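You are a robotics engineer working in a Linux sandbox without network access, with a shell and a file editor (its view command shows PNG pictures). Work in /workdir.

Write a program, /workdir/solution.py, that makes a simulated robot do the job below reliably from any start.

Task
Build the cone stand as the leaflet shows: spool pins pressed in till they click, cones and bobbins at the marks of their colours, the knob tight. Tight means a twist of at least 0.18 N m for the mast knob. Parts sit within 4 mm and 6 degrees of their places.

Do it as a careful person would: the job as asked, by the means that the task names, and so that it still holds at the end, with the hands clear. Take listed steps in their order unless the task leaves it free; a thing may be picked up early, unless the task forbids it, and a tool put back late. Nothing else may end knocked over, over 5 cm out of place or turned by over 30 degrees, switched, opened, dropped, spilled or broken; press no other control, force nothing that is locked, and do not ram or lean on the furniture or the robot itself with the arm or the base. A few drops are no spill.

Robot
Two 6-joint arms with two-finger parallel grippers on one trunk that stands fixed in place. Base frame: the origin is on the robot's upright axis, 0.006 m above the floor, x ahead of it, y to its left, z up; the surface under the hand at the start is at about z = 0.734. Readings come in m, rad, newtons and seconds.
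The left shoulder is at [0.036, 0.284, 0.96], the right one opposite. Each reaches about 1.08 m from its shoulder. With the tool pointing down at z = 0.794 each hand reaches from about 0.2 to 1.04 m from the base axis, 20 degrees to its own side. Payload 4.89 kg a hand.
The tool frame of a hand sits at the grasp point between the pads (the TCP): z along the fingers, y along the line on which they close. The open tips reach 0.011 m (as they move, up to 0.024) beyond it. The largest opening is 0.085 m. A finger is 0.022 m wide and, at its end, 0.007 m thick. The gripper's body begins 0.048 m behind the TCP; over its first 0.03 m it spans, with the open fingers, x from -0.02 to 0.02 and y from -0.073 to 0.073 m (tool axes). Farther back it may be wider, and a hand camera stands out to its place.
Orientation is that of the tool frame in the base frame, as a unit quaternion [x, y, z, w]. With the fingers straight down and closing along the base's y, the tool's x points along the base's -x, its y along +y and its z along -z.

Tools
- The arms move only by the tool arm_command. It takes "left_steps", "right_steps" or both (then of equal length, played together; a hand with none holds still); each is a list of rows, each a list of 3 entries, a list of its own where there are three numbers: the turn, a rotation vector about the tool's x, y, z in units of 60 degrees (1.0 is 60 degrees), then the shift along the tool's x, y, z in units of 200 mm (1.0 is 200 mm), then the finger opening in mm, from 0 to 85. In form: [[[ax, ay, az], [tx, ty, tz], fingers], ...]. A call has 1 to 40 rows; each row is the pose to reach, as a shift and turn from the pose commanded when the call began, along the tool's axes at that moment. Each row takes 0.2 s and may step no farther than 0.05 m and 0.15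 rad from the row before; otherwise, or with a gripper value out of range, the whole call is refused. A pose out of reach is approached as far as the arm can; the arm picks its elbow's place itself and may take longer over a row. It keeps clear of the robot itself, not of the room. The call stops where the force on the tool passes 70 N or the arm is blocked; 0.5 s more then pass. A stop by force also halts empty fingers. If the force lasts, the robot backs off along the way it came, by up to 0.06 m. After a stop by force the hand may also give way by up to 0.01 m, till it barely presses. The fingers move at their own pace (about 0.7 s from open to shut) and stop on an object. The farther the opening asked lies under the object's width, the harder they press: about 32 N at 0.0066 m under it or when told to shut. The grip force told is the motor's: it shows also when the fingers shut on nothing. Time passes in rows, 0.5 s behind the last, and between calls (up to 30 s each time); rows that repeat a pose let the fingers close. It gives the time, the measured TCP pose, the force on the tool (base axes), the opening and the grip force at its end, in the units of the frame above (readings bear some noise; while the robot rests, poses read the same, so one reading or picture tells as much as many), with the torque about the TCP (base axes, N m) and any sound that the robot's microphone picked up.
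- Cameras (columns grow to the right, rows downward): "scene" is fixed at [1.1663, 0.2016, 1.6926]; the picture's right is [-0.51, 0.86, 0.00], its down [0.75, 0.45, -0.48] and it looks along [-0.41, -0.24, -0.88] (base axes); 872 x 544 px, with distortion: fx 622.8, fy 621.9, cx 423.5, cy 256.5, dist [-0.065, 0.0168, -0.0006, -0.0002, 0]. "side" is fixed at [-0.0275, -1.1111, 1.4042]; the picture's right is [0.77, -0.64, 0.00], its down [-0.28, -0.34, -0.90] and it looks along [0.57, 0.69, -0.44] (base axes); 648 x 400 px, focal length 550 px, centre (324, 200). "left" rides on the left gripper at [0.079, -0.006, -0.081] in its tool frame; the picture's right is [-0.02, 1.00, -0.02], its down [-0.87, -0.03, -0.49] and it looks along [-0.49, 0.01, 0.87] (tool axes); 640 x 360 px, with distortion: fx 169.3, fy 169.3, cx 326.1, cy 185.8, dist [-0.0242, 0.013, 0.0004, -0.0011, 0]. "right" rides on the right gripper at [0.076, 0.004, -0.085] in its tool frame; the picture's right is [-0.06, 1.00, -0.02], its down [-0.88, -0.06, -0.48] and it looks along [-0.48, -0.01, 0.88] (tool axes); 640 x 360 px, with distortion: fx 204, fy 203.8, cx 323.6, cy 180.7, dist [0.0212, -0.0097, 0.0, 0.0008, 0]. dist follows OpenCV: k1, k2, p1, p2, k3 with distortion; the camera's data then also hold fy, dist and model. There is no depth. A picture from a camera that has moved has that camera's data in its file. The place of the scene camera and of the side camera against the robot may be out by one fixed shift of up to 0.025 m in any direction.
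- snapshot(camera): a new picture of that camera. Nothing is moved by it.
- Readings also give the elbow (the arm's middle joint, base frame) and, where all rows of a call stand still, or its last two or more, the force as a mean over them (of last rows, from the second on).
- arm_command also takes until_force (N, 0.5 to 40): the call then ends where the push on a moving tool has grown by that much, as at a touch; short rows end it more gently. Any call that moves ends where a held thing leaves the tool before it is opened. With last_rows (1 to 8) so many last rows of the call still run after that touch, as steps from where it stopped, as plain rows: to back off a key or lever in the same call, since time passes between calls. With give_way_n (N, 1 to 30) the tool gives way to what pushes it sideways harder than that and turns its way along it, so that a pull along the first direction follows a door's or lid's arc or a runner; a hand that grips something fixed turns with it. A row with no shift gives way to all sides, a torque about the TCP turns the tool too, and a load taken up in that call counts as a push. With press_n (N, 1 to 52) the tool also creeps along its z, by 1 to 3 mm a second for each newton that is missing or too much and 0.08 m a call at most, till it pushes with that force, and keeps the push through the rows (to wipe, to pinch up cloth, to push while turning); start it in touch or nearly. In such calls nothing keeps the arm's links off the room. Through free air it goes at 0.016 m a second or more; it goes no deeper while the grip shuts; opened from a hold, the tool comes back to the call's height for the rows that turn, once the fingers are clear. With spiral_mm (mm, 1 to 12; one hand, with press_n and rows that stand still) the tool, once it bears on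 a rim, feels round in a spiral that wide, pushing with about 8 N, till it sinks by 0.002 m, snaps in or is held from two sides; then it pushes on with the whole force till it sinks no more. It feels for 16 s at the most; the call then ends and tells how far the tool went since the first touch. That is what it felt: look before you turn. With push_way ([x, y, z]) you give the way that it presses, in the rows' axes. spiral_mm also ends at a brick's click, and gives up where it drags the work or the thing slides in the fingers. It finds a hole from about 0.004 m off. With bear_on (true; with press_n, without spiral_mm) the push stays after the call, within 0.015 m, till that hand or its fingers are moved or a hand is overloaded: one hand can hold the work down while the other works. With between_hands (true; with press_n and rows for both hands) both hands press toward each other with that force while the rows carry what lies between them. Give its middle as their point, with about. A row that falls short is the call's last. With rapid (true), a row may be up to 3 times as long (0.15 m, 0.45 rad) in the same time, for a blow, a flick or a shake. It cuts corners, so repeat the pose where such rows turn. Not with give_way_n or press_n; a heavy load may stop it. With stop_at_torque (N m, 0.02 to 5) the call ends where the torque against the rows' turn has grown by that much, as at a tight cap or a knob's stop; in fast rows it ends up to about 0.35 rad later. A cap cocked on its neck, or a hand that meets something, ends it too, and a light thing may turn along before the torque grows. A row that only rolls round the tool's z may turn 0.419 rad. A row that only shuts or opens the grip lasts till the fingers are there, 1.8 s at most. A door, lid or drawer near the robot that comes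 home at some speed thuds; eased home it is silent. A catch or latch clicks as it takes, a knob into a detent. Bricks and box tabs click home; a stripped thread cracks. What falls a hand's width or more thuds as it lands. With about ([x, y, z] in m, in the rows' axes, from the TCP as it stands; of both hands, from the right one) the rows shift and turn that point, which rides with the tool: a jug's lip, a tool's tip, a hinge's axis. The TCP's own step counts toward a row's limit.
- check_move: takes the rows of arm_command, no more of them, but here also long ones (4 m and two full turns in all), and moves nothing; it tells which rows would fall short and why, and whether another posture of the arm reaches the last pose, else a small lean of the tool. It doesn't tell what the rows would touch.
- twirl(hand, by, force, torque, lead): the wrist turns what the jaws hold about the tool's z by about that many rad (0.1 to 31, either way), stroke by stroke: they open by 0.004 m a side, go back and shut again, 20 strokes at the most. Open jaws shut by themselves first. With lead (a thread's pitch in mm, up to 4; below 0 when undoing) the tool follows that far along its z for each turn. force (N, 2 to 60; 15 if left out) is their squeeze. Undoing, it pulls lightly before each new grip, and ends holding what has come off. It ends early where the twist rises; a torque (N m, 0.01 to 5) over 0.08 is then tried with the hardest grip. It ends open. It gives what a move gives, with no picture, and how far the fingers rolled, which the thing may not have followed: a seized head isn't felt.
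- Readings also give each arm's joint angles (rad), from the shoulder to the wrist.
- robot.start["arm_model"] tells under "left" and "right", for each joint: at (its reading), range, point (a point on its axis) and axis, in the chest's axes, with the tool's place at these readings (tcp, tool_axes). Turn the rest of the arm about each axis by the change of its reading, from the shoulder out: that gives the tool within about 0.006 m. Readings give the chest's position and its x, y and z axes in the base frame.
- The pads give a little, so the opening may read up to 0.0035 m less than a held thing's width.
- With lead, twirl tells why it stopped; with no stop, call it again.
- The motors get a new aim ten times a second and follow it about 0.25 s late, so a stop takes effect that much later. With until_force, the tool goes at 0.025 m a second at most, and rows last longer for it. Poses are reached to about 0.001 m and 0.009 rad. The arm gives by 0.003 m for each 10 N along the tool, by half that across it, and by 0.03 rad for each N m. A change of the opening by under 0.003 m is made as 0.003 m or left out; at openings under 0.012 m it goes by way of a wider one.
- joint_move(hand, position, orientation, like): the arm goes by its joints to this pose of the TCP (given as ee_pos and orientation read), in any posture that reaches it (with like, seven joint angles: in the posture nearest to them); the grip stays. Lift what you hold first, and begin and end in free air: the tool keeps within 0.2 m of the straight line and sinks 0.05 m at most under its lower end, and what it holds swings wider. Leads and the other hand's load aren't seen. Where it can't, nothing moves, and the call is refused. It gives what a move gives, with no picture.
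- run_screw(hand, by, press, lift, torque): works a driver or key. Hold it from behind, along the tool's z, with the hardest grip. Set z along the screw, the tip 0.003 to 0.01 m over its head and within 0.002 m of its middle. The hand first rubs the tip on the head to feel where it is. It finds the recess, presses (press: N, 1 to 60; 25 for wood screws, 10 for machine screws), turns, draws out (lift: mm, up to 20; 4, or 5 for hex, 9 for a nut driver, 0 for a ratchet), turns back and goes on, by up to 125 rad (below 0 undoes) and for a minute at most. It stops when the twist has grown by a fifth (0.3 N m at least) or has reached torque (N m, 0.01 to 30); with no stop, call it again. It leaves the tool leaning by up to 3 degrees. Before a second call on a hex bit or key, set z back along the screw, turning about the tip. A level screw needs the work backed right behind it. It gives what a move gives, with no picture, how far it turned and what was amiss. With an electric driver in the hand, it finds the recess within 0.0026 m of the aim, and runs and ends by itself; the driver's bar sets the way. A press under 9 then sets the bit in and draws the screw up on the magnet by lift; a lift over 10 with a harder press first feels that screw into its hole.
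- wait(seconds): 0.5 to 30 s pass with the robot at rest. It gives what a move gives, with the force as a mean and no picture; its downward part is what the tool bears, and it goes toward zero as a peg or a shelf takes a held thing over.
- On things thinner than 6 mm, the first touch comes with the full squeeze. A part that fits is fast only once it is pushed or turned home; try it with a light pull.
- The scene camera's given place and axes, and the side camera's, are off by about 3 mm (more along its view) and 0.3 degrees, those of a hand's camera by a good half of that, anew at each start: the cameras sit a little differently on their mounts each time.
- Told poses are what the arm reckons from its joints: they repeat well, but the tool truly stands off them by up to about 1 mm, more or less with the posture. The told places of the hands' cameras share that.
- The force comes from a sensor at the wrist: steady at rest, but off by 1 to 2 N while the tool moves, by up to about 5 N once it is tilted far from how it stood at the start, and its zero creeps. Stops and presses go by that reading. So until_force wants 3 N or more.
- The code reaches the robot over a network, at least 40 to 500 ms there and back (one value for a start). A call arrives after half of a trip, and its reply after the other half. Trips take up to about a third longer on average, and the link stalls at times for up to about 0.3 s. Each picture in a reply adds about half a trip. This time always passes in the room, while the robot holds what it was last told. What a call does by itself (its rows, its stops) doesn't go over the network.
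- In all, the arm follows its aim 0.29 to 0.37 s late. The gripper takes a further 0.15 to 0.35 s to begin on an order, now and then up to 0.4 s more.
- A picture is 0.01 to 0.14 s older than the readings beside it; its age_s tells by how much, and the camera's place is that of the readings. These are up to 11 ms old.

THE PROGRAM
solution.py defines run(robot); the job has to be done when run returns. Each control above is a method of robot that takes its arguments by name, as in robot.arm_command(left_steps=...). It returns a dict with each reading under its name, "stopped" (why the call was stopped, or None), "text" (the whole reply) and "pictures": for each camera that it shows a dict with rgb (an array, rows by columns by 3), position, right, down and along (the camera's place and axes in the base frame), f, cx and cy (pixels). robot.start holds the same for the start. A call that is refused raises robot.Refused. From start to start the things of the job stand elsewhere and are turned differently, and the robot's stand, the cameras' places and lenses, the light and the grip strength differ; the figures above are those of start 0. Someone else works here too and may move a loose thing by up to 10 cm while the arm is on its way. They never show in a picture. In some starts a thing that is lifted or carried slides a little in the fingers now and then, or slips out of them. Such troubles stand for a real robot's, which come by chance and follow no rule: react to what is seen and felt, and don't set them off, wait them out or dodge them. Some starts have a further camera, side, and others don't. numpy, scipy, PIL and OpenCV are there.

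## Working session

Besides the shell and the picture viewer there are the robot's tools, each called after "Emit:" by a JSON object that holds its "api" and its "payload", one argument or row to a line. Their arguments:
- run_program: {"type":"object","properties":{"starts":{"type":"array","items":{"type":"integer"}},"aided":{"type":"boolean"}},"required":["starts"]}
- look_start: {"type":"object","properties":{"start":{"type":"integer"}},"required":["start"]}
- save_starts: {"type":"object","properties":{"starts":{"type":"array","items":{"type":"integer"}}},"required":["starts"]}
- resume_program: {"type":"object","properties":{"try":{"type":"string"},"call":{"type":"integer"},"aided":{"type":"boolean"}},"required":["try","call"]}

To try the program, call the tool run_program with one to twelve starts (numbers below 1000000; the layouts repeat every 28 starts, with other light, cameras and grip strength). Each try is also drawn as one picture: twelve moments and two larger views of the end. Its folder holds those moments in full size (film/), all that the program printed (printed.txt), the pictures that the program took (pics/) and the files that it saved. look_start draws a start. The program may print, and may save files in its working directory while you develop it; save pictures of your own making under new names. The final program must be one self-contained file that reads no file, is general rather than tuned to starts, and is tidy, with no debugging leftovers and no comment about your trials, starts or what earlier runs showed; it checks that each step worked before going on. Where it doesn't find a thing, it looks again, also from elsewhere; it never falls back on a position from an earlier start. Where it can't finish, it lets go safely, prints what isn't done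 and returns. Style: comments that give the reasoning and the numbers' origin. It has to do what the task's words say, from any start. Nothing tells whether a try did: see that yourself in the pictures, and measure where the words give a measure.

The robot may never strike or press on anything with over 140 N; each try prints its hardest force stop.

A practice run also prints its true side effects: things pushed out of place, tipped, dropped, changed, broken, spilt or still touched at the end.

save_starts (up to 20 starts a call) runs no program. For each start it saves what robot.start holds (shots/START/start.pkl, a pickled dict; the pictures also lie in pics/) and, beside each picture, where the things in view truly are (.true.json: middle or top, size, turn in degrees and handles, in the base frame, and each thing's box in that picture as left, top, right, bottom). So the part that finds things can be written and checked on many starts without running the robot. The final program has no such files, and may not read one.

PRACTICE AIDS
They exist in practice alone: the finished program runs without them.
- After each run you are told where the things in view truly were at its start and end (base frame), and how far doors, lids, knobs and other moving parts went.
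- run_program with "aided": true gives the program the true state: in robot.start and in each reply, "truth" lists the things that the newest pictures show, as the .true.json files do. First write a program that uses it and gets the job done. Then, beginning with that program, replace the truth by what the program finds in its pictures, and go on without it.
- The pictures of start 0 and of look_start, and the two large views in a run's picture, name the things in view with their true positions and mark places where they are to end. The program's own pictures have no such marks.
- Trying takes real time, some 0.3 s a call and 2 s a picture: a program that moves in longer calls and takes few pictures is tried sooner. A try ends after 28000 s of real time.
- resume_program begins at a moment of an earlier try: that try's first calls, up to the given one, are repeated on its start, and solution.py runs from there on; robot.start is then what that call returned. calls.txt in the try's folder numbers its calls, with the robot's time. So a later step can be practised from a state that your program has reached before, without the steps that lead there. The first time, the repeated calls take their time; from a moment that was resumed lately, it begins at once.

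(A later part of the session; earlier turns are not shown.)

```bash
cd /workdir && cat dev/src/e_scene.py
```

```text
# ---------------------------------------------------------------- what is where

# What there is to find, large and plain things first, as they hide and resemble the small ones.
INVENTORY = [("foot", None), ("leaflet", None), ("rack", "wood"), ("mast", None), *[("pin", None)] * 4,
             *[("cone", colour) for colour in ("red", "yellow", "green", "blue")], ("bar", None),
             ("cradle", "wood"), *[("holder", None)] * 4, ("knob", "orange"), ("bobbin", "pink"),
             ("bobbin", "purple"), ("carton", "teal")]
# The parts in the leaflet's order. For each: how far above its seat it first meets what it goes onto or
# into; how near it has to get to count as threaded in; and how far aside
# it may be and still slip in, by its play and chamfers.
ENTRIES = {"bobbin": (21, 11, 1.0), "pin": (16, 13, 2.0), "holder": (59, 25, 2.0), "cone": (55, 12, 3.0),
           "mast": (30, 14, 1.0), "bar": (25, 5, 0.9), "knob": (13, 9.5, 1.0)}
POSTS = ("pin", "mast")
# The turn after which a thing looks the same again; things not listed are round.
PERIODS = {"foot": 360, "rack": 360, "leaflet": 360, "bar": 180, "cradle": 180, "mast": 180}
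# How things may stand, as (lift in mm, pitch and spin in degrees): the bar on its cradle, the mast on the rack's plate.
STANDING = {"bar": [(0, 0, 0), (0, 3, 0), (14, 0, 0), (0, 6, 0)], "mast": [(4.5, 0, 0), (0, 0, 0)]}
# How parts come to lie after a fall, as (pitch, spin): cone and holder rest on their two widest rims.
FALLEN = {"bobbin": [(90, 0)], "knob": [(90, 0)], "pin": [(90, 0)], "mast": [(90, 90), (90, 0)],
          "holder": [(112, 0), (180, 0)], "cone": [(95.5, 0), (180, 0)]}
# All of the table that the arms can get at, and a strip behind it for what they might bump into.
WORK_AREA = np.array([(450.0, -800.0), (1200.0, 760.0)])
BACKDROP = np.array([(0.0, 0.0), (180.0, 0.0)])
# A sighting's merit is mostly over 0.55 where a thing truly is. A search through clutter gets up to
# about 0.35, and a look at the place that a thing has left stays under 0.2.
FOUND, GONE = 0.46, 0.28

Sighting = namedtuple("Sighting", "merit share frame")


class Thing:
    """A thing and where it is believed to be: on the table, or relative to a parent thing or arm."""

    def __init__(self, kind, colour, shape):
        self.kind, self.colour, self.shape = kind, colour, shape
        self.parent, self.local = None, None
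        self.lost, self.alarms = True, 0
        # Held or just dropped: its frame then marks no obstacle.
        self.airborne = False

    def __str__(self):
        return f"{self.colour} {self.kind}" if self.kind in ("cone", "bobbin") else self.kind

    @property
    def frame(self):
        return self.parent.frame @ self.local if self.parent else self.local

    @frame.setter
    def frame(self, pose):
        self.local = inv(self.parent.frame) @ pose if self.parent else pose

    def attach(self, parent, pose=None):
        """Puts the thing at a pose; without one it is let go where it is, and falls."""
        self.airborne = pose is None or isinstance(parent, Arm)
        pose = self.frame if pose is None else pose
        self.parent = parent
        self.frame = pose

    @property
    def middle(self):
        return apply(self.frame, self.shape.height / 2 * UP)

    @property
    def solids(self):
        return [solid.moved(self.frame) for solid in self.shape.solids]


def upright(pose):
    return tilt(pose) < 30 * DEG


def resting(shape, z, pitch, spin):
    """The frame of a shape that rests at a height with its middle over the origin."""
    pose = frame(turn=(0, pitch * DEG, 0)) @ frame(-shape.height / 2 * UP, spin * DEG * UP)
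    return frame((z - apply(pose, shape.corners)[:, 2].min()) * UP) @ pose


def extent(shape, pose):
    """How far a shape reaches out from its middle, seen from above."""
    return norm((apply(pose, shape.corners) - apply(pose, shape.height / 2 * UP))[:, :2], axis=1).max()


def freedom(thing, pose, span, propped=False):
    """How far a thing that is believed to be within span mm may be off in x, y, z, yaw, roll and pitch."""
    turn = span / max(extent(thing.shape, pose), 20)
    # The bar may lie on its cradle with one end or both, and a fallen part on anything.
    lift, slope = (span, turn) if propped or thing.kind == "bar" else (0.1, 1e-4)
    return span, span, lift, turn if thing.kind in PERIODS or not upright(pose) else 1e-4, slope, slope


class Seat:
    """Where a part belongs: a frame on a base thing, or without a base a spot on the table."""

    def __init__(self, kind, base, local, scale=1.0, colour=None):
        self.kind, self.colour, self.base, self.local = kind, colour, base, local
        self.depth, self.threaded = scale * np.array(ENTRIES[kind][:2]) if base else (0, 12)
        # The knob stands 6 mm proud, on the start of its thread, till it is screwed down.
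        self.proud = 6 * (kind == "knob" and base is not None)
        self.part = None

    def frame(self, rise=0.0):
        """The part's frame when it is that far short of home."""
        return frame(rise * UP) @ (self.base.frame @ self.local if self.base else self.local)

    def takes(self, thing):
        return thing.kind == self.kind and self.colour in (None, thing.colour)

    def holds(self, pose):
        """Whether a part at this frame is in the seat, well inside the task's 4 mm and 6 degrees."""
        off = inv(self.frame()) @ pose
        askew = abs(wrap(heading(off), np.pi)) if self.kind in PERIODS else 0
        return norm(off[:2, 3]) < 3 and -3 < off[2, 3] < 3 + self.proud and max(tilt(off), askew) < 5 * DEG


class Scene:
    """The things on the table, kept up to date from the pictures."""

    def __init__(self):
        self.table = self.scale = self.foot = None
        self.things, self.seats, self.first_views = [], [], []
        # How many mm the views may disagree by, until the cameras are calibrated.
        self.play = 1.5

    def all(self, kind):
        return [thing for thing in self.things if thing.kind == kind]

    def known(self, but=()):
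        return [thing for thing in self.things if not thing.lost and thing not in but]

    def loose(self):
        return [thing for thing in self.known([seat.part for seat in self.seats]) if thing.kind in ENTRIES]

    def blockers(self, thing):
        return [solid for other in self.known([thing]) if other.kind != "carton" for solid in other.solids]

    def sight(self, thing, views, span, pose=None, shape=None):
        """Fits a thing to the views within span (mm, or all six freedoms) of a pose, by default its own."""
        pose, shape = thing.frame if pose is None else pose, shape or thing.shape
        blockers = self.blockers(thing)
        if not len(shape.lines):
            return Sighting(likeness(shape, pose, thing.colour, views, blockers), len(views), pose)
        spread = freedom(thing, pose, span) if np.isscalar(span) else span
        match = fit(shape, lambda values, _: nudged(pose, values), spread, views, blockers,
                    play=self.play if len(views) > 1 else 0.05)
        refined = nudged(pose, match.values)
        alike = likeness(shape, refined, thing.colour, views, blockers)
        # The spots add a little to the edges' score, but without any likeness the edges count for nothing.
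        return Sighting((match.score + 0.4 * min(alike, 0.5)) * np.clip(alike / 0.12, 0, 1), match.share, refined)

    def discover(self, views):
        """Finds the foot, from it the table's height and the kit's scale, and then all the rest."""
        sweep, nominal, found = Sweep(views), foot_shape(1), []
        # The task gives the table at 734 mm, give or take 10, and sizes that differ by some percent.
        for scale, z in itertools.product((0.96, 1.04), (732, 744)):
            for pose in sweep.candidates(WORK_AREA, foot_shape(scale), None, frame(z * UP), np.arange(90) * 4 * DEG, 3):
                match = fit(nominal, lambda values, _: nudged(pose, values[:4]) @ zoom(scale + values[4]),
                            (3, 3, 5, 0.03, 0.025), views, play=self.play)
                found.append((match.score * min(match.share / 2, 1), nudged(pose, match.values[:4]), scale + match.values[4]))
        score, pose, self.scale = max(found, key=lambda entry: entry[0])
        if score < GONE:
            raise Setback("the foot is not to be seen")
        self.table = pose[2, 3]
        self.things = [Thing(kind, colour, shapes_of(kind, self.scale)[0]) for kind, colour in INVENTORY]
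        self.foot = self.things[0]
        self.foot.frame, self.foot.lost = pose, False
        self.find_lost(views, sweep, everywhere=True)
        self.first_views = views

    def find_lost(self, views, sweep, everywhere):
        """Gives each lost thing the best place in these views that no known thing takes up."""
        guesses = {}
        for fallen, thing in itertools.product((False, True), self.things):
            if not thing.lost:
                continue
            area = self.area_for(thing, everywhere)
            sort = thing.kind, thing.colour, area.tobytes(), fallen
            if sort not in guesses:
                rated = (self.fallen_guesses if fallen else self.standing_guesses)(thing, views, sweep, area)
                guesses[sort] = [entry[1:] for entry in sorted(rated, key=lambda entry: -entry[0])]
            for shape, pose, parent in guesses[sort]:
                # A place that a thing found meanwhile has taken is hidden by that thing.
                if self.sight(thing, views, 0.1, pose, shape).share > 0.6:
                    unmoved = thing.local is not None and norm((pose - thing.frame)[:3, 3]) < 3
                    thing.shape, thing.lost, thing.alarms = shape, False, (thing.alarms + 1) * unmoved
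                    thing.attach(parent, pose)
                    break

    def area_for(self, thing, everywhere):
        rack, = self.all("rack")
        if thing.local is None and thing.kind == "mast" and not rack.lost:
            return apply(rack.frame, self.scale * np.array(RACK_MAST))[:2] + np.array([[-70.0], [70.0]])
        if thing.local is None or everywhere:
            return WORK_AREA + BACKDROP * (thing.kind in ("leaflet", "carton"))
        # A co-worker moves things by up to 100 mm.
        return thing.middle[:2] + (130 + max(thing.shape.radius, thing.shape.height)) * np.array([[-1], [1]])

    def sightings(self, thing, views, sweep, area, shape, rest, period, count):
        """The good sightings of a shape that rests in a given way. A step of yaw moves its far end by 7 mm."""
        yaws = np.arange(-period / 2 * DEG, period / 2 * DEG, min(7 / extent(shape, rest), 0.3))
        blockers = self.blockers(thing)
        for pose in sweep.candidates(area, shape, thing.colour, rest, yaws, count):
            if likeness(shape, pose, thing.colour, views, blockers) > 0.06:
                seen = self.sight(thing, views, 3, pose, shape)
                if not upright(rest) and seen.merit > GONE:
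                    propped = self.sight(thing, views, freedom(thing, pose, 4, propped=True), seen.frame)
                    seen = propped if propped.merit > seen.merit + 0.08 else seen
                if seen.merit > FOUND and seen.share > 1:
                    yield seen._replace(merit=seen.merit + 0.03 * min(seen.share, 4))

    def standing_guesses(self, thing, views, sweep, area):
        """Where the views show such a thing upright, as (merit, shape, frame, parent)."""
        rack, = self.all("rack")
        if thing.kind == "pin" and not rack.lost:
            # Bright steel hardly shows from afar, so at first the rack's holes are taken to be filled.
            for slot in RACK_PINS:
                pose = rack.frame @ frame(self.scale * np.array(slot))
                if thing.local is None or self.sight(thing, views, 0.7, pose).merit > GONE:
                    yield 2, thing.shape, pose, rack
        if thing.local is not None:
            # It may have stayed where it was, or have fallen into its seat.
            for pose in [thing.frame] + [seat.frame(3) for seat in self.seats if seat.takes(thing) and not seat.part]:
                seen = self.sight(thing, views, freedom(thing, pose, 3, propped=thing.kind in ENTRIES), pose)
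                if seen.merit > FOUND and seen.share > 0.6:
                    yield seen.merit, thing.shape, seen.frame, None
        if thing.kind != "pin" or thing.local is not None:
            for shape, (lift, *angles) in itertools.product(shapes_of(thing.kind, self.scale), STANDING.get(thing.kind, [(0, 0, 0)])):
                # The leaflet faces the robot.
                period = 90 if thing.kind == "leaflet" else 360 if angles[0] else PERIODS.get(thing.kind, 1)
                for seen in self.sightings(thing, views, sweep, area, shape, resting(shape, self.table + lift, *angles), period, 12):
                    yield seen.merit, shape, seen.frame, None

    def fallen_guesses(self, thing, views, sweep, area):
        """The same for a part that lies on another face, on the table or on the foot's plate."""
        rests = FALLEN.get(thing.kind, [])
        plate = PLATE_TOP * self.scale
        for lift, angles in [*itertools.product((0, plate / 2, plate), rests)] + [(plate, (0, 0))] * bool(rests):
            rest = resting(thing.shape, self.table + lift, *angles)
            for seen in self.sightings(thing, views, sweep, area, thing.shape, rest, 360 if angles[0] % 180 else 1, 6):
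                # Edges that the first pictures showed there already are part of something else.
                before = self.sight(thing, self.first_views, 1, seen.frame).merit if thing.local is not None else 0
                if seen.merit > before + 0.2:
                    yield seen.merit, thing.shape, seen.frame, None

    def calibrate(self, arms, views):
        """Finds how each camera truly sits, from the foot seen all round and from the pads in the pictures.

        The told places are off by some 2 mm, more than the fits of the kit allow.
        """
        def place(values, view):
            own = values[5:].reshape(2, 9)[[arm.side for arm in arms].index(view.side)]
            error = view.camera @ inv(frame(own[:3], own[3:6])) @ inv(view.camera)
            return error @ frame(own[6:]) @ nudged(self.foot.frame, values[:4]) @ zoom(self.scale + values[4])

        # The foot's pose and scale; then for each arm the camera's shift and turn and the arm's own error.
        spread = (3, 3, 3, 0.01, 0.01) + (1.7, 1.7, 2.2, 0.003, 0.003, 0.003, 0.4, 0.4, 0.4) * 2
        values = fit(foot_shape(1), place, spread, views, self.blockers(self.foot), roam=0.4, rounds=4).values
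        self.foot.frame = nudged(self.foot.frame, values[:4])
        for arm, own in zip(arms, values[5:].reshape(2, 9)):
            arm.camera_error = frame(own[:3], own[3:6])
            its_views = [view for view in views if view.side == arm.side]
            for view in its_views:
                view.camera = view.camera @ arm.camera_error
            pads = fit(pad_edges(arm.width), lambda shift, view: view.tool @ frame(shift), (1.5, 1.5, 1.5),
                       [view.without_hand() for view in its_views], play=0.1)
            arm.pad_error = frame(pads.values)
        scale, self.scale, self.table, self.play = self.scale, self.scale + values[4], self.table + values[2], 0.4
        for thing in self.things:
            thing.shape = shapes_of(thing.kind, self.scale)[shapes_of(thing.kind, scale).index(thing.shape)]
        for thing in self.known([self.foot]):
            if thing.parent:
                thing.local[:3, 3] *= self.scale / scale
            else:
                thing.frame = self.sight(thing, views, 2, frame(values[2] * UP) @ thing.frame).frame

    def refresh(self, view):
        """Marks as lost what should be in plain view in a picture and isn't, or fits far better a little aside.

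        After two false alarms a thing is taken to be merely hard to see.
        """
        for thing in self.known():
            if thing.parent or thing.kind == "carton" or thing.alarms >= 2 or norm(thing.middle - view.eye) > 420:
                continue
            seen = self.sight(thing, [view], 0.7)
            if seen.share > (0.25 if thing is self.foot else 0.6) and seen.merit < FOUND + 0.1:
                thing.lost = seen.merit < GONE or self.sight(thing, [view], 4).merit > seen.merit + 0.2

    def colours_of_marks(self, views, places, radius, colours):
        """Which of the colours each of the foot's marks bears."""
        shapes = [Shape(self.scale).mark(circle(radius, PLATE_TOP, at), paint=1) for at in places]
        table = [[likeness(shape, self.foot.frame, colour, views, self.blockers(self.foot)) for colour in colours]
                 for shape in shapes]
        return [colours[index] for index in linear_sum_assignment(np.array(table), maximize=True)[1]]
```

```bash
cd /workdir && cat dev/src/f_plan.py
```

```text
# ---------------------------------------------------------------- grips and paths

BLOCKED = 100.0


class Relief:
    """Height maps of all that stands on the table, widened by several margins.

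    Hands come and go straight up and down, so whatever is above the map is clear all the way.
    """

    CELL = 2
    LOW, SIZE = np.array([100, -1100]), (700, 1100)

    def __init__(self, scene, meant=()):
        """The things that are meant to be close to the hand count only with the tightest margin."""
        self.table = scene.table
        standing = [thing for thing in scene.things if thing.local is not None and not thing.airborne]
        others = self.tops([thing for thing in standing if thing not in meant])
        every = np.maximum(others, self.tops([thing for thing in standing if thing in meant]))
        self.maps = [self.widened(every, 4), self.widened(others, 10), self.widened(others, 20)]
        coarse = every.reshape(self.SIZE[0] // 5, 5, -1, 5).max((1, 3))
        self.arm_maps = [self.domed(coarse, Limb.GIRTH + margin) for margin in (8, 30)]

    def tops(self, things):
        heights = np.full(self.SIZE, self.table, np.float32)
        for solid in [solid for thing in things for solid in thing.solids]:
            low, high = (np.clip(self.cells(extreme), 0, self.SIZE)
                         for extreme in (solid.corners.min(0), solid.corners.max(0) + self.CELL))
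            window = np.s_[low[0]:high[0], low[1]:high[1]]
            places = self.LOW + self.CELL * np.moveaxis(np.mgrid[window], 0, -1)
            slope = solid.planes[:, 2] + 1e-9
            crossing = -(places @ solid.planes[:, :2].T + solid.planes[:, 3]) / slope
            top, bottom = crossing[..., slope > 0].min(-1), crossing[..., slope < 0].max(-1)
            heights[window] = np.maximum(heights[window], np.where(top >= bottom, top, 0))
        return heights

    def widened(self, heights, margin):
        size = 2 * margin // self.CELL + 1
        return cv2.dilate(heights, cv2.getStructuringElement(cv2.MORPH_ELLIPSE, (size, size)))

    def domed(self, heights, radius):
        """How low the middle of a ball may come."""
        steps = 5 * self.CELL * np.arange(-9, 10)
        room = radius ** 2 - steps[:, None] ** 2 - steps ** 2
        return ndimage.grey_dilation(heights, footprint=room > 0, structure=np.sqrt(np.maximum(room, 0)))

    def cells(self, points):
        return ((points[..., :2] - self.LOW) / self.CELL + 0.5).astype(int)

    def room(self, points, maps):
        """For each map and each row of points, by how much the lowest point clears the map."""
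        i, j = np.moveaxis(self.cells(points) // (self.SIZE[0] // len(maps[0])), -1, 0)
        index = np.ravel_multi_index((i, j), maps[0].shape, mode="clip")
        return np.array([(points[..., 2] - heights.ravel()[index]).min(-1) for heights in maps]).T

    def arm_cost(self, arm, poses):
        return (self.room(arm.bones(poses), self.arm_maps) < 0) @ (BLOCKED, 0.6)

    def grip_cost(self, arm, poses, grip):
        """The pads may come within a millimetre of what is under them; the rest of the hand wants more room."""
        pads, rest = (self.room(carried(poses, points), self.maps) for points in arm.hand_points(grip.opening, round(grip.width)))
        return ((pads < (0.8, -8, -16)) | (rest < (3, 9, 18))) @ (BLOCKED, 1.2, 0.3) + self.arm_cost(arm, poses)

    def travel_cost(self, arm, poses):
        opening = round(arm.width if arm.held else arm.opening)
        load = [apply(arm.held.local, arm.held.shape.surface)] if arm.held else []
        points = carried(poses, np.vstack([*arm.hand_points(opening, opening), *load]))
        # A co-worker may have put a cone in the way, so it is worth a little to stay above their height.
        low = points[..., 2].min(1) < self.table + 125
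        return (self.room(points, self.maps) < (3, 10, 20)) @ (BLOCKED, 4, 1) + self.arm_cost(arm, poses) + 0.1 * low


def route(relief, arm, goal):
    """The poses that take a hand up, across and down to a goal, at the lowest height that is well clear."""
    start, options = arm.pose, []
    for height in np.arange(max(start[2], goal[2]), max(start[2], goal[2], 1150) + 1, 30):
        corners = [start, raised(start, height - start[2]), raised(goal, height - goal[2]), goal]
        legs = [arm.drawn_in(straight(a, b, 30 if index != 1 else 12)) for index, (a, b) in enumerate(zip(corners, corners[1:]))]
        costs = [relief.travel_cost(arm, leg) for leg in legs]
        # Straight above its ends the way is as clear as they are.
        for cost, leg, end in zip(costs[::2], legs[::2], (start, goal)):
            cost[norm(leg[:, :2] - end[:2], axis=1) < 1] = 0
        options.append((np.concatenate(costs).sum() + height / 300, corners))
        if np.concatenate(costs).sum() == 0:
            break
    cost, corners = min(options, key=lambda option: option[0])
    if cost > BLOCKED:
        raise Setback(f"there is no clear way for the {arm.side} hand")
    poses = []
    for a, b in zip(corners, corners[1:]):
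        if abs(b - a).max() > 0.01:
            # The arm follows 0.3 s late; a pause at each corner keeps it from cutting across.
            poses += [*straight(a, b, 34), b]
    return arm.drawn_in(np.array(poses or [goal]))


Grip = namedtuple("Grip", "frame width opening cost")
# For each kind: the heights of the pads' lowest corner on the part, the best first; the largest
# lean in degrees; and where along or round the part the pads may sit, as (x, y, turn in degrees).
GRIP_CHOICES = {
    "bobbin": ((2,), 36, [(0, 0, 0)]),
    "knob": ((2,), 36, [(0, 0, 0)]),
    "pin": ((45, 35, 54), 60, [(0, 0, 0)]),
    "holder": ((9, 13, 19), 48, [(0, 0, 0)]),
    "cone": ((62, 70, 52), 48, [(0, 0, 0)]),
    "mast": ((125, 105, 140), 60, [(0, 0, 0), (0, 0, 90)]),
    "bar": ((2, 4.5), 42, [(x, 0, 0) for x in (0, -60, 60, -100, 100)]),
    "foot": ((20,), 36, [(*SOCKET, 0), (*SOCKET, 90)]),
}
# The part's axis crosses the pads this far behind their tips.
PAD_DEPTH = 10
# A hand waits this far above a part or a seat's mouth while it looks.
HOVER = 24


def pad_drop(lean):
    """How far the pads' lowest corner is below the point at which they hold a part; they are 22 mm wide."""
    return 11 * abs(np.sin(lean)) + PAD_DEPTH * np.cos(lean)


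def pad_middle(width):
    return (tip_length(width) - PAD_DEPTH) * UP


@lru_cache(maxsize=None)
def grips_of(kind, scale, fallen=False):
    """The ways to hold a part, each with the tool's frame in the part's."""
    heights, largest, sites = GRIP_CHOICES[kind]
    shape, holds, grips = shapes_of(kind, scale)[0], [], []
    for (rank, height), lean, (x, y, turn) in itertools.product(enumerate(heights), range(-largest, largest + 1, 6), sites):
        # Upright and central grips are the surest. A lean that lowers the camera also spoils its view.
        holds.append((tool_frame(np.array([x * scale, y * scale, height * scale + pad_drop(lean * DEG), turn * DEG, lean * DEG])),
                      3 * (lean / largest) ** 2 + max(lean, 0) / 100 + 0.15 * rank + abs(x) / 10))
    # A lying part is taken with a lean one way and stood up with a lean the other way.
    for height, lean, (pitch, spin), turn in itertools.product(heights, range(-72, 49, 8), FALLEN[kind] if fallen else (), (0, 180)):
        if pitch < 180:
            rest = resting(shape, 0, pitch, spin)
            x, y, z = apply(rest, min(height * scale + PAD_DEPTH, shape.height - 6) * UP)
            hold = tool_frame(np.array([x, y, max(z, 1.1 + pad_drop(lean * DEG)), turn * DEG, lean * DEG]))
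            holds.append((inv(rest) @ hold, (lean / 60) ** 2 + (tool_pose(inv(rest) @ hold)[4] / (60 * DEG)) ** 2))
    for hold, cost in holds:
        x, y, z = apply(inv(hold), shape.surface).T
        width = 2 * abs(y[(abs(x) < 11) & (z < PAD_DEPTH) & (z > PAD_DEPTH - 37)]).max(initial=3.9 * scale)
        grips.append(Grip(hold @ frame(-pad_middle(width)), width, 2 * round(width / 2) + 14, cost))
    return grips


def symmetries(shape, kind):
    """The turns of a part that change nothing; bobbins, knob and pins are also the same at both ends."""
    spins = [frame(turn=spin * DEG * UP) for spin in range(0, 360, PERIODS.get(kind, 15))]
    flip = frame(shape.height * UP, (0, np.pi, 0))
    return np.array(spins + [flip @ spin for spin in spins if kind in ("bobbin", "knob", "pin")])


def headroom(shape, place, pose, grip):
    """The rise that takes the finger tips from a grip to HOVER above the part's top."""
    lowest = apply(tool_frame(pose), pad_middle(grip.width))[2] - pad_drop(pose[4])
    return apply(place, shape.corners)[:, 2].max() - lowest + HOVER


def stations(relief, arm, part, grips, place, depth=0.0):
    """For each grip, the cost and the hand's pose of the best way to hold a part at a place and rise above it."""
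    places = place @ symmetries(part.shape, part.kind)
    costs, best = np.full(len(grips), 2 * BLOCKED), np.zeros((len(grips), 5))
    for index, grip in enumerate(grips):
        frames = places @ grip.frame
        poses = arm.unwound(tool_pose(frames[(abs(frames[:, 2, 1]) < 0.2) & (frames[:, 2, 2] < -0.2)], pad_middle(grip.width)))
        if len(poses):
            rise = max(headroom(part.shape, place, poses[0], grip), depth + HOVER)
            poses = poses[arm.reaches(poses) & arm.reaches(raised(poses, rise))]
        if len(poses):
            spare, roll, _ = arm.posture(raised(poses, rise))
            cost = relief.grip_cost(arm, poses, grip) + np.maximum(30 - spare, 0) / 40 + 0.05 * abs(roll)
            costs[index], best[index] = cost.min(), poses[cost.argmin()]
    return costs, best


def knob_stroke(relief, arms, grips, place):
    """The arm, grip and poses of the best stroke that turns the knob clockwise, seen from above.

    Where the knob is too far for an upright hand, the hand leans and swings round the knob's axis.
    """
    step, options = 7 * DEG, []
    spins = np.array([frame(turn=spin * UP) for spin in np.arange(0, 2 * np.pi, step)])
    for arm, grip in itertools.product(arms, grips):
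        poses = arm.unwound(tool_pose(place @ spins @ grip.frame))
        poses = poses[np.argsort(-poses[:, 3])]
        good = arm.reaches(raised(poses, 10)) & (relief.grip_cost(arm, poses, grip) < 1)
        for span, in ndimage.find_objects(ndimage.label(good)[0]):
            # Each stroke that a revolution takes counts as much as a lean of 20 degrees.
            options.append((2 * np.pi / (np.ptp(poses[span, 3]) + 1e-3) + grip.cost, arm, grip, poses[span]))
    if not options or min(option[0] for option in options) > 15:
        raise Setback("no hand can turn the knob")
    return min(options, key=lambda option: option[0])[1:]


def vantage(relief, arm, target, yaw, lean, distance):
    """A clear pose within reach from which the camera looks at a target past the finger tips."""
    pose = np.r_[target, yaw, lean]
    sight = np.array([-np.sin(16 * DEG), 0, np.cos(16 * DEG)])
    pose[:3] -= tool_axes(pose) @ (arm.mount[:3, 3] + distance * sight)
    poses = arm.drawn_in(np.array([raised(pose, rise) for rise in range(0, 240, 20)]))
    poses = arm.unwound(poses)
    return poses[np.argmin(np.floor(relief.travel_cost(arm, poses)) + 2 * BLOCKED * ~arm.reaches(poses, 0))]
```

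```bash
cd /workdir && sed -n 1,290p dev/src/g_job.py
```

```text
# ---------------------------------------------------------------- choosing what to do

Move = namedtuple("Move", "cost arm part grip pose seat")


class Planner:
    """Decides which hand takes which part, by which grip, and where to."""

    # What setting a part down on the way costs, in the units of the grips' costs.
    STOPOVER = 2

    def __init__(self, scene, arms):
        self.scene, self.arms = scene, arms
        # The ground that the kit is laid out on is surely on the table.
        places = np.array([part.middle[:2] for part in scene.loose()])
        self.ground = np.array([places.min(0), places.max(0)])

    def pickups(self, part, grips):
        relief = Relief(self.scene, [part])
        return [stations(relief, arm, part, grips, part.frame) for arm in self.arms]

    def deliveries(self, part, grips, seat):
        """As pickups, for a part that is already in its seat, so that the fingers have room to let go."""
        scene, ghost = copy.copy(self.scene), Thing(part.kind, None, part.shape)
        ghost.frame = seat.frame()
        scene.things = [ghost if thing is part else thing for thing in scene.things]
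        relief = Relief(scene, [ghost, seat.base])
        return [stations(relief, arm, part, grips, seat.frame(), seat.depth) for arm in self.arms]

    def best_move(self, part, grips, pickups, deliveries, seat):
        moves = []
        for arm, (fetch, poses), (bring, _) in zip(self.arms, pickups, deliveries):
            costs = fetch + bring + [grip.cost for grip in grips]
            moves.append(Move(costs.min(), arm, part, grips[costs.argmin()], poses[costs.argmin()], seat))
        return min(moves, key=lambda move: move.cost)

    def gaps(self, ignored):
        """A function that tells for points how far they are from all other things, seen from above."""
        relief = Relief(self.scene, ignored)
        gaps = Relief.CELL * ndimage.distance_transform_edt(relief.maps[1] <= self.scene.table + 0.5)
        return lambda points: gaps[tuple(np.moveaxis(relief.cells(points), -1, 0))]

    def free_spots(self, part, near, standing=True, lying=False):
        """Clear places on the table for a part, turned in several ways."""
        gaps, spots = self.gaps([part]), []
        grid = np.array([(x, y, 0) for x, y in itertools.product(*map(np.arange, *self.ground, (25, 25)))])
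        ways = [((0, 0), yaw) for yaw in range(0, PERIODS.get(part.kind, 1), 30) if standing]
        ways += [(FALLEN[part.kind][0], yaw) for yaw in range(90, 271, 45) if lying]
        for angles, yaw in ways:
            rest = frame(turn=yaw * DEG * UP) @ resting(part.shape, self.scene.table, *angles)
            outlines = grid[:, None] + apply(rest, part.shape.surface[::5])
            room = gaps(outlines).min(1)
            costs = norm(grid[:, :2] - near[:2], axis=1) - 3 * np.minimum(room, 60)
            costs[(room < 8) | (outlines[..., 0].min(1) < self.ground[0, 0] - 40)] = np.inf
            for _ in range(4 if len(ways) == 1 else 1):
                if costs.min() < np.inf:
                    spots.append(Seat(part.kind, None, frame(grid[costs.argmin()]) @ rest))
                    costs[norm(grid - grid[costs.argmin()], axis=1) < 90] = np.inf
        return spots

    def choose(self, seats):
        """The next move towards filling these seats.

        The seat that is hardest to get at comes first, while its neighbours are empty; but a
        fallen part goes before all others, as it may be in their way.
        """
        parts = [part for part in self.scene.loose() if any(seat.takes(part) for seat in seats)]
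        fallen = [part for part in parts if not upright(part.frame)]
        for group in filter(None, (fallen, [part for part in parts if part not in fallen])):
            grips = grips_of(seats[0].kind, self.scene.scale, group is fallen)
            pickups = {part: self.pickups(part, grips) for part in group}
            deliveries = {seat: self.deliveries(next(filter(seat.takes, group)), grips, seat)
                          for seat in seats if any(map(seat.takes, group))}
            effort = [grip.cost for grip in grips]
            for seat in sorted(deliveries, key=lambda seat: -min((costs + effort).min() for costs, _ in deliveries[seat])):
                fitting = {part: pickups[part] for part in group if seat.takes(part)}
                moves = [self.best_move(part, grips, fitting[part], deliveries[seat], seat) for part in fitting]
                if min(move.cost for move in moves) > 2 * self.STOPOVER:
                    moves += self.detours(fitting, grips, deliveries[seat], group is fallen)
                if min(move.cost for move in moves) < BLOCKED:
                    return min(moves, key=lambda move: move.cost)
        return self.clearing_move([part.middle for part in parts] + [seat.frame()[:3, 3] for seat in seats])

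    def detours(self, pickups, grips, deliveries, lying):
        """Moves that set a part down where it can be taken anew, also by the other hand, once or twice."""
        part = next(iter(pickups))
        # Both arms reach the front of the table between them. Pins and mast would not stand safely.
        spots = self.free_spots(part, np.array([self.ground[0, 0] + 80, 0]), part.kind not in POSTS, lying)
        stops = [self.deliveries(part, grips, spot) for spot in spots]

        def leg(start, end):
            return self.best_move(part, grips, start, end, None).cost + self.STOPOVER

        direct = [leg(stop, deliveries) for stop in stops]
        onward = [min(own, *[leg(stop, other) + rest for other, rest in zip(stops, direct)]) for stop, own in zip(stops, direct)]
        return [move._replace(cost=move.cost + rest) for spot, stop, rest in zip(spots, stops, onward)
                for move in [self.best_move(each, grips, pickups[each], stop, spot) for each in pickups]]

    def clearing_move(self, places):
        """Takes the loose part that is nearest to one of these places out of the way."""
        def distance(part):
            return min(norm((part.middle - place)[:2]) or np.inf for place in places)

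        for part in sorted(self.scene.loose(), key=distance):
            if distance(part) < 130 and part.kind not in POSTS:
                grips = grips_of(part.kind, self.scene.scale, not upright(part.frame))
                pickups = self.pickups(part, grips)
                moves = [self.best_move(part, grips, pickups, self.deliveries(part, grips, spot), spot)
                         for spot in self.free_spots(part, part.middle)
                         if min(norm(spot.local[:2, 3] - place[:2]) for place in places) > 130]
                if moves and min(move.cost for move in moves) < BLOCKED:
                    return min(moves, key=lambda move: move.cost)
        raise Setback("no hand can get at the next part or its place")

    def foot_move(self):
        """A move that draws the foot nearer if no hand could hold the bar's hub over the mast, else None.

        It stays inside the 50 mm and 30 degrees by which a thing may be out of place.
        """
        foot, scale = self.scene.foot, self.scene.scale
        holds = np.array([frame(turn=spin * UP) @ grip.frame for grip in grips_of("bar", scale) if grip.cost < 2 for spin in (0, np.pi)])
        head = frame(scale * np.r_[SOCKET, PLATE_TOP + MAST_SHOULDER + ENTRIES["bar"][0]] + HOVER * UP)

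        def spare(pose):
            return max(arm.posture(tool_pose(pose @ head @ holds))[0].max() for arm in self.arms)

        if spare(foot.frame) > 12:
            return None
        gaps = self.gaps([foot] + [seat.part for seat in self.scene.seats])
        # The foot is too heavy to be twisted by its socket. It turns as a dragged plate does: by
        # the pull's lever times the way, over the square of its 100 mm radius of gyration.
        lever = foot.frame[:3, :3] @ head[:3, 3]
        goals = [(nudged(foot.frame, (*way, np.cross(lever, way)[2] / 100 ** 2)), size)
                 for size in (20, 30, 42) for way in circle(size, 0)]
        rated = [(min(spare(goal), 35) - size / 10, goal) for goal, size in goals if gaps(apply(goal, foot.shape.surface)).min() > 0]
        if not rated:
            return None
        seat, grips = Seat("foot", None, max(rated, key=lambda entry: entry[0])[1]), grips_of("foot", scale)
        pickups = self.pickups(foot, grips)
        move = self.best_move(foot, grips, pickups, pickups, seat)
        return move if move.cost < BLOCKED else None

    def holding_pose(self, arm, seat):
        """The best pose of the hand with its part in a seat, as the part sits in the fingers now, or None."""
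        grip = arm.grip._replace(frame=inv(arm.held.local))
        costs, poses = stations(Relief(self.scene, [seat.base]), arm, arm.held, [grip], seat.frame(), seat.depth - 8)
        return poses[0] if costs[0] < BLOCKED else None


# ---------------------------------------------------------------- the job

def search_pattern(step):
    """Offsets along and across the pads that leave no gap of a step, the likeliest first.

    The pads centre a part between them, so it is more often off along them.
    """
    i, j = np.mgrid[-6:7, -4:5].reshape(2, -1)
    offsets = step * np.c_[i + j % 2 / 2, 0.87 * j]
    return offsets[np.argsort(norm(offsets * (1, 1.5), axis=1), kind="stable")[1:45]]


class Builder:
    """Carries out the leaflet's steps and checks each of them."""

    # The knob's thread is M5, 0.8 mm a turn.
    LEAD = 0.8 / (2 * np.pi)

    def __init__(self, robot):
        self.arms = [Arm(robot, "left"), Arm(robot, "right")]
        self.scene = Scene()
        self.planner = self.move = None
        self.marks = {}
        self.overviews = self.jams = self.nips = 0
        self.foot_drawn = self.tight = False

    # ------------------------------------------------------------ getting about and looking

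    def travel(self, arm, goal):
        """Takes a hand to a goal. Only one arm is ever out over the table."""
        for mover, aim in [(other, other.rest) for other in self.arms if other is not arm] + [(arm, goal)]:
            if mover is arm or norm(mover.pose[:3] - aim[:3]) > 20:
                if self.scene.things:
                    mover.move(route(Relief(self.scene), mover, aim))
                else:
                    above = raised(mover.pose, max(aim[2] - mover.pose[2], 0))
                    mover.move([*straight(mover.pose, above), *straight(above, aim), aim])

    def overview(self):
        """Pictures of the whole table from 280 mm up, well above the mast; each time from other angles."""
        views, yaw = [], (0, 1, -1)[self.overviews % 3]
        self.overviews += 1
        for arm, tracks in zip(self.arms, ((400, 110), (-540, -200))):
            for y, row in zip(tracks, ((570, 720, 860), (860, 720, 570))):
                for x in row:
                    self.travel(arm, arm.drawn_in(np.array([[x + 60 * abs(yaw), y, 1020.0, yaw, 0]]))[0])
                    views.append(arm.look(wide=True))
        return views

    def look_round(self, arm, target, angles, distance):
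        """Pictures of a place from several (yaw, lean) in degrees, reckoned from the arm's own direction."""
        relief, views = Relief(self.scene), []
        bearing = np.arctan2(*(target - arm.shoulder)[1::-1])
        for yaw, lean in angles:
            self.travel(arm, vantage(relief, arm, target, bearing + yaw * DEG, lean * DEG, distance))
            views.append(arm.look(wide=True))
        return views

    def survey(self):
        """Finds all things, calibrates the cameras and reads the colours of the foot's marks."""
        scene = self.scene
        views = self.overview()
        scene.discover(views)
        self.find_lost()
        for arm in self.arms:
            views = views + self.look_round(arm, scene.foot.middle, ((130, -25), (70, 0), (0, 15), (-70, -20), (-130, 0)), 230)
        scene.calibrate(self.arms, views)
        self.marks = {"bobbin": scene.colours_of_marks(views, PEGS, 12.4, ("pink", "purple")),
                      "cone": scene.colours_of_marks(views, DOTS, 3, ("red", "yellow", "green", "blue"))}
        self.planner = Planner(scene, self.arms)
        return True

    def find_lost(self):
        """Looks for lost things round their last places, then all over the table."""
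        scene = self.scene

        def missing():
            return [thing for thing in scene.things if thing.lost and thing.kind in (*ENTRIES, "foot")]

        for thing in scene.things:
            if thing.lost and thing.local is not None:
                place = np.r_[thing.middle[:2], scene.table] if thing.airborne else thing.middle
                arm = min(self.arms, key=lambda arm: norm(place - arm.shoulder) + norm(place - arm.pose[:3]))
                views = self.look_round(arm, place, ((0, -16), (70, 8), (-70, 8)), 290)
                scene.find_lost(views, Sweep(views), everywhere=False)
        if missing():
            views = self.overview()
            scene.find_lost(views, Sweep(views), everywhere=True)
        if missing():
            raise Setback(f"the {missing()[0]} is not to be seen")
        # What is only in the way goes on being avoided where it was last seen.
        for thing in scene.things:
            if thing.lost and thing.local is not None:
                thing.lost, thing.alarms = False, thing.alarms + 1

    def glance(self, arm):
        view = arm.look()
        self.scene.refresh(view)
        return view

    def insist_on_known(self):
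        for thing in self.scene.things:
            if thing.lost and thing.local is not None:
                raise Setback(f"the {thing} is not where it was")

    # ------------------------------------------------------------ picking and placing

    def grasp(self, move):
        """Looks at the part from just above it, lowers the fingers round it by feel and shuts them."""
        arm, part, grip, planned = move.arm, move.part, move.grip, move.part.frame
        rise = headroom(part.shape, planned, move.pose, grip)
        arm.opening = min(arm.opening, grip.opening)
        self.travel(arm, raised(move.pose, rise))
        arm.fingers(grip.opening)
        view = self.glance(arm)
        # A pin is best placed by its rack.
        anchor = part.parent or part
        seen = self.scene.sight(anchor, [view], 1.2)
        anchor.lost |= seen.merit < GONE and seen.share > 0.3 and anchor.alarms < 2
        self.insist_on_known()
        if seen.merit > FOUND and seen.share > 0.3:
            anchor.frame = seen.frame
        pose = arm.unwound(tool_pose(part.frame @ inv(planned) @ tool_frame(move.pose)))
        if arm.feel([raised(pose, rise - HOVER + 8)], pose, 7, 6):
            short = arm.pose[2] - pose[2]
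            if short > 2.5:
                part.lost = True
                arm.lift(rise - short)
                raise Setback(f"the fingers met something {short:.0f} mm short of the {part}")
            # A touch of the tips on the table in the last bit is no harm; they are eased off it.
            arm.feel([], raised(arm.pose, 0.8), 7, 1)
        arm.fingers(0)
        # The pads give, so the opening reads up to 3.5 mm under a held thing's width.
        if abs(arm.width - grip.width) > 4:
            width, part.lost = arm.width, True
            arm.fingers(grip.opening)
            arm.lift(rise)
            raise Setback(f"the fingers shut to {width:.0f} mm on the {part}, not to {grip.width:.0f}")
        return pose, rise

    def pick(self, move):
```

```bash
cd /workdir && sed -n 290,560p dev/src/g_job.py
```

```text
    def pick(self, move):
        arm = move.arm
        pose, rise = self.grasp(move)
        # The pads centre and square the part; along them it stays where it was.
        off = frame(apply(inv(arm.frame), pose[:3]) * (1, 0, 1), (0, arm.pose[4] - pose[4], 0))
        move.part.attach(arm, arm.frame @ off @ inv(move.grip.frame))
        arm.held, arm.grip = move.part, move.grip
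        arm.lift(rise)

    def check_grip(self, arm, view):
        """Sees whether the held part has sagged in the fingers.

        One picture can't tell a slide downward from one along the pads, so the likelier one is
        taken. Only the bar is long enough to show a swing, and a bright pin shows too little.
        """
        part = arm.held
        pivot = view.tool @ frame(pad_middle(arm.width))

        def sagged(values, _=None):
            return frame(-values[0] * UP) @ pivot @ frame((0, values[1], 0), (0, values[2], 0)) @ inv(pivot) @ part.frame

        still, loose = (fit(part.shape, sagged, spread, [view], self.scene.blockers(part), play=0.05)
                        for spread in ((0.3, 0.3, 1e-4), (5, 0.3, 0.08 if part.kind == "bar" else 1e-4)))
        if part.kind != "pin" and loose.score > max(still.score + 0.15, GONE) and loose.values[0] > -2:
            part.frame = sagged(loose.values)

    def place(self, arm, seat):
        part, scene = arm.held, self.scene
        holding = self.planner.holding_pose(arm, seat)
        if holding is None:
            raise Jam(f"the {part} cannot be brought to its place as it is held")
        turned = inv(seat.frame()) @ tool_frame(holding) @ part.local
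        turn = min(symmetries(part.shape, part.kind), key=lambda each: norm((each - turned)[:3, :3]))
        entry = apply(inv(turn), (0, 0, 0))
        shift = np.zeros(3)

        def aim(rise):
            goal = seat.frame(rise) @ turn @ inv(part.local)
            return shifted(arm.unwound(tool_pose(goal, apply(part.local, entry))), shift)

        self.travel(arm, aim(seat.depth + HOVER))
        view = self.glance(arm)
        self.check_grip(arm, view)
        self.insist_on_known()
        # The arm stands up to 1 mm off its told pose; a good view of the foot from here shows by how much.
        seen = scene.sight(scene.foot, [view], 0.4)
        if seat.base and seen.merit > FOUND and seen.share > 0.4:
            shift = (seen.frame @ inv(scene.foot.frame) @ seat.frame() - seat.frame())[:3, 3]
        self.thread_in(arm, seat, aim)
        arm.held = None
        part.attach(seat.base, seat.frame(seat.proud) @ (turn if upright(turn) else np.eye(4)))
        arm.fingers(arm.grip.opening)
        arm.lift(headroom(part.shape, part.frame, arm.pose, arm.grip))
        if seat.base:
            self.confirm(seat, part, self.glance(arm))

    def thread_in(self, arm, seat, aim):
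        """Lowers the held part into its seat by feel; where it stops short, it hops a little aside and tries again."""
        part, home = arm.held, aim(0)
        # Short rows keep a touch light, as the arm runs on for 0.3 s after it.
        pace = max((seat.depth + 16) / 28, 1.2)
        ahead, across = circle(1, 0, count=4)[:2] @ frame(turn=home[3] * UP)[:3, :3].T
        level, centre, dodge, pattern = np.inf, np.zeros(3), np.zeros(3), []
        stops = [aim(seat.depth + 6)]
        arm.clicked = False
        while arm.feel(stops, shifted(aim(-10), dodge), 5, pace):
            gap = arm.pose[2] - home[2]
            # A pin that has sagged in the fingers meets its catch as early as another meets the rim.
            if seat.base and part.kind == "pin" and (gap < seat.threaded or level == np.inf):
                self.press_pin(arm, home, (16, 26, 38) if gap < seat.threaded else (16,))
                if arm.clicked:
                    return
                if gap < seat.threaded:
                    break
            elif gap < seat.threaded:
                return
            if gap < level - 4:
                # The first rim, or a lower one, as the bar meets first the mast's stud and then its tenon.
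                level, centre, pattern = gap, dodge, list(search_pattern(ENTRIES[part.kind][2]))
            if not (pattern and seat.base):
                break
            stops = [shifted(aim(level + 3), dodge)]
            dodge = centre + pattern.pop(0) @ (ahead, across)
            stops.append(shifted(aim(level + 3), dodge))
        gap = arm.pose[2] - home[2]
        arm.lift(seat.depth + HOVER - gap)
        raise Jam(f"the {part} does not get home; it ends {gap:.0f} mm above its seat")

    @staticmethod
    def press_pin(arm, home, forces):
        """Pushes ever harder till the click is heard. The arm gives by 0.3 mm a newton."""
        for force in forces:
            if not arm.clicked:
                arm.feel([], raised(arm.pose, home[2] - arm.pose[2] - 0.3 * force - 2), force, 1.5)

    def confirm(self, seat, part, view):
        """Checks in a picture that a part is in its seat, and gives its height above home.

        The bright pins and mast show too little from above; the click and the feel have told for them.
        """
        seen = self.scene.sight(part, [view], (0.4, 0.4, 3, 0.01, 0.005, 0.005))
        if part.kind not in POSTS and not (seen.merit > GONE and seat.holds(seen.frame)):
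            part.attach(None, part.frame)
            part.lost = True
            raise Setback(f"the {part} is not to be seen in its seat")
        seat.part = part
        return (seen.frame - seat.frame())[2, 3]

    def set_down(self, arm):
        """Puts the held part on a free spot of the table."""
        for spot in self.planner.free_spots(arm.held, arm.pose):
            if self.planner.holding_pose(arm, spot) is not None:
                return self.place(arm, spot)
        raise Setback(f"there is no room to set the {arm.held} down")

    # ------------------------------------------------------------ the leaflet's steps

    def seats_for(self, kind):
        scene = self.scene

        def seat(base, offset, colour=None):
            return Seat(kind, base, frame(scene.scale * np.array(offset)), scene.scale, colour)

        pins, masts = ([each.part for each in scene.seats if each.kind == post] for post in POSTS)
        if kind == "bobbin":
            return [seat(scene.foot, (*at, PLATE_TOP), colour) for at, colour in zip(PEGS, self.marks[kind])]
        if kind == "pin":
            return [seat(scene.foot, (*at, PLATE_TOP)) for at in BOSSES]
        if kind == "holder":
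            return [seat(pin, (0, 0, BOSS_TOP - PLATE_TOP)) for pin in pins]
        if kind == "cone":
            return [seat(pin, (0, 0, BOSS_TOP + 4 - PLATE_TOP), colour) for pin, colour in zip(pins, self.marks[kind])]
        if kind == "mast":
            return [seat(scene.foot, (*SOCKET, PLATE_TOP))]
        return [seat(masts[0], (0, 0, MAST_SHOULDER + 12 * (kind == "knob")))]

    def advance(self):
        """Brings one part to its seat, or nearer to it. True once no seat is empty."""
        self.find_lost()
        for seat, part in itertools.product(self.scene.seats, self.scene.loose()):
            # What has fallen into its seat stays there, but a pin is still to be pressed.
            if not seat.part and seat.takes(part) and seat.holds(part.frame) and part.kind != "pin":
                part.attach(seat.base, seat.frame(seat.proud))
                seat.part = part
        empty = [seat for seat in self.scene.seats if not seat.part]
        if not empty:
            return True
        if not any(arm.held for arm in self.arms):
            self.move = self.planner.choose(empty)
            self.jams = 0
            self.pick(self.move)
        try:
            self.place(self.move.arm, self.move.seat)
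        except Jam:
            # After a second jam the part is taken anew, as it may sit otherwise than is believed.
            self.jams += 1
            if self.jams > 1:
                self.set_down(self.move.arm)
            raise
        return False

    def draw_foot_near(self):
        """Slides the foot by its socket where the mast would otherwise stand out of reach."""
        self.find_lost()
        move = None if self.foot_drawn else self.planner.foot_move()
        if move:
            arm, foot = move.arm, move.part
            pose, rise = self.grasp(move)
            goal = tool_pose(move.seat.frame() @ inv(foot.frame) @ tool_frame(pose))
            goal[3] = pose[3] + wrap(goal[3] - pose[3])
            foot.frame, foot.lost, self.foot_drawn = move.seat.frame(), True, True
            arm.move(np.linspace(pose, goal, 20))
            arm.fingers(move.grip.opening)
            arm.lift(rise)
        return True

    def tighten(self):
        """Runs the knob down stroke by stroke, and turns it on slowly till the wrist feels the twist."""
        self.find_lost()
        scene, seat = self.scene, self.scene.seats[-1]
        relief = Relief(scene, [each.part for each in scene.seats[-3:]])
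        # The pads stay 1.5 mm higher than on the table, so that they never rub on the bar.
        arm, grip, stroke = knob_stroke(relief, self.arms, grips_of("knob", scene.scale), seat.frame(1.5))
        stroke[:, 2] += self.LEAD * (stroke[:, 3] - stroke[-1, 3])
        middle = len(stroke) // 2
        self.travel(arm, raised(stroke[middle], 20 + HOVER))
        arm.fingers(grip.opening)
        if arm.feel([raised(stroke[middle], 25)], stroke[middle], 7, 5):
            raise Setback("the fingers met something beside the knob")
        turned, idle, tight = 0.0, [], False
        # The knob has some 6 mm to go; 10 mm allow for strokes that slip.
        while not tight and turned < 10 / self.LEAD:
            arm.move([*stroke[stroke[:, 3] > arm.pose[3]][::-1], stroke[0]])
            idle.append(arm.torque[2])
            arm.fingers(0)
            if abs(arm.width - grip.width) > 4:
                break
            if arm.move(stroke[1:], stop_at_torque=0.12):
                tight = self.nip_up(arm, stroke, np.mean(idle[-4:]))
            turned += max(stroke[0, 3] - arm.pose[3], 1)
            arm.fingers(grip.opening)
        arm.fingers(grip.opening)
        arm.lift(20 + HOVER)
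        knob, seat.part = seat.part, None
        knob.frame = seat.frame(0 if tight else seat.proud / 2)
        self.tight = self.confirm(seat, knob, self.glance(arm)) < 3 and tight
        return self.tight

    def nip_up(self, arm, stroke, idle):
        """Turns on in small steps till two readings in a row show a tight knob; False if the stroke ends first.

        0.28 N m leave room over the task's 0.18 for the sensor's noise of 0.03. The pads slip over the
        knob's lobes from about 0.3 on, so the demand eases towards 0.21 in case the grip is a weak one.
        """
        twists = [0]
        for yaw in np.arange(arm.pose[3] - 0.04, stroke[-1, 3], -0.04):
            arm.move([np.array([np.interp(-yaw, -stroke[:, 3], column) for column in stroke.T])] * 2, stop_at_torque=1)
            twists.append(arm.torque[2] - idle)
            self.nips += 1
            if min(twists[-2:]) > max(0.28 - self.nips / 2000, 0.21):
                return True
        return False

    @staticmethod
    def keep_at(step, tries):
        """Repeats a step till it is done; after a setback the next try begins with a new look."""
        reason = "the step does not come to an end"
        for _ in range(tries):
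            try:
                if step():
                    return
            except Setback as setback:
                reason = str(setback)
                print("Setback:", reason)
        raise Setback(reason)

    def build(self):
        self.keep_at(self.survey, 3)
        for kind in ENTRIES:
            # The foot is drawn near while it is light, and once the holders are out of its way.
            if kind == "cone":
                self.keep_at(self.draw_foot_near, 3)
            seats = self.seats_for(kind)
            self.scene.seats += seats
            self.keep_at(self.advance, 8 + 3 * len(seats))
        self.keep_at(lambda: self.advance() and self.tighten(), 5)

    def withdraw(self):
        """Sets down whatever is still held and takes both hands away from the table."""
        for arm in self.arms:
            if arm.held:
                self.set_down(arm)
        self.travel(self.arms[0], self.arms[0].rest)
        return True

    def undone(self):
        seated = [seat.part for seat in self.scene.seats]
        parts = [f"{thing} not placed" for thing in self.scene.things if thing.kind in ENTRIES and thing not in seated]
        return (parts if self.scene.things else ["no part placed"]) + ["knob not tightened"] * (not self.tight)


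def run(robot):
    builder = Builder(robot)
    for stage in (builder.build, lambda: builder.keep_at(builder.withdraw, 3)):
        try:
            stage()
        except Setback as setback:
            print("Stopped:", setback)
    print("Not done: " + ", ".join(builder.undone()) if builder.undone() else "The cone stand is built.")
```

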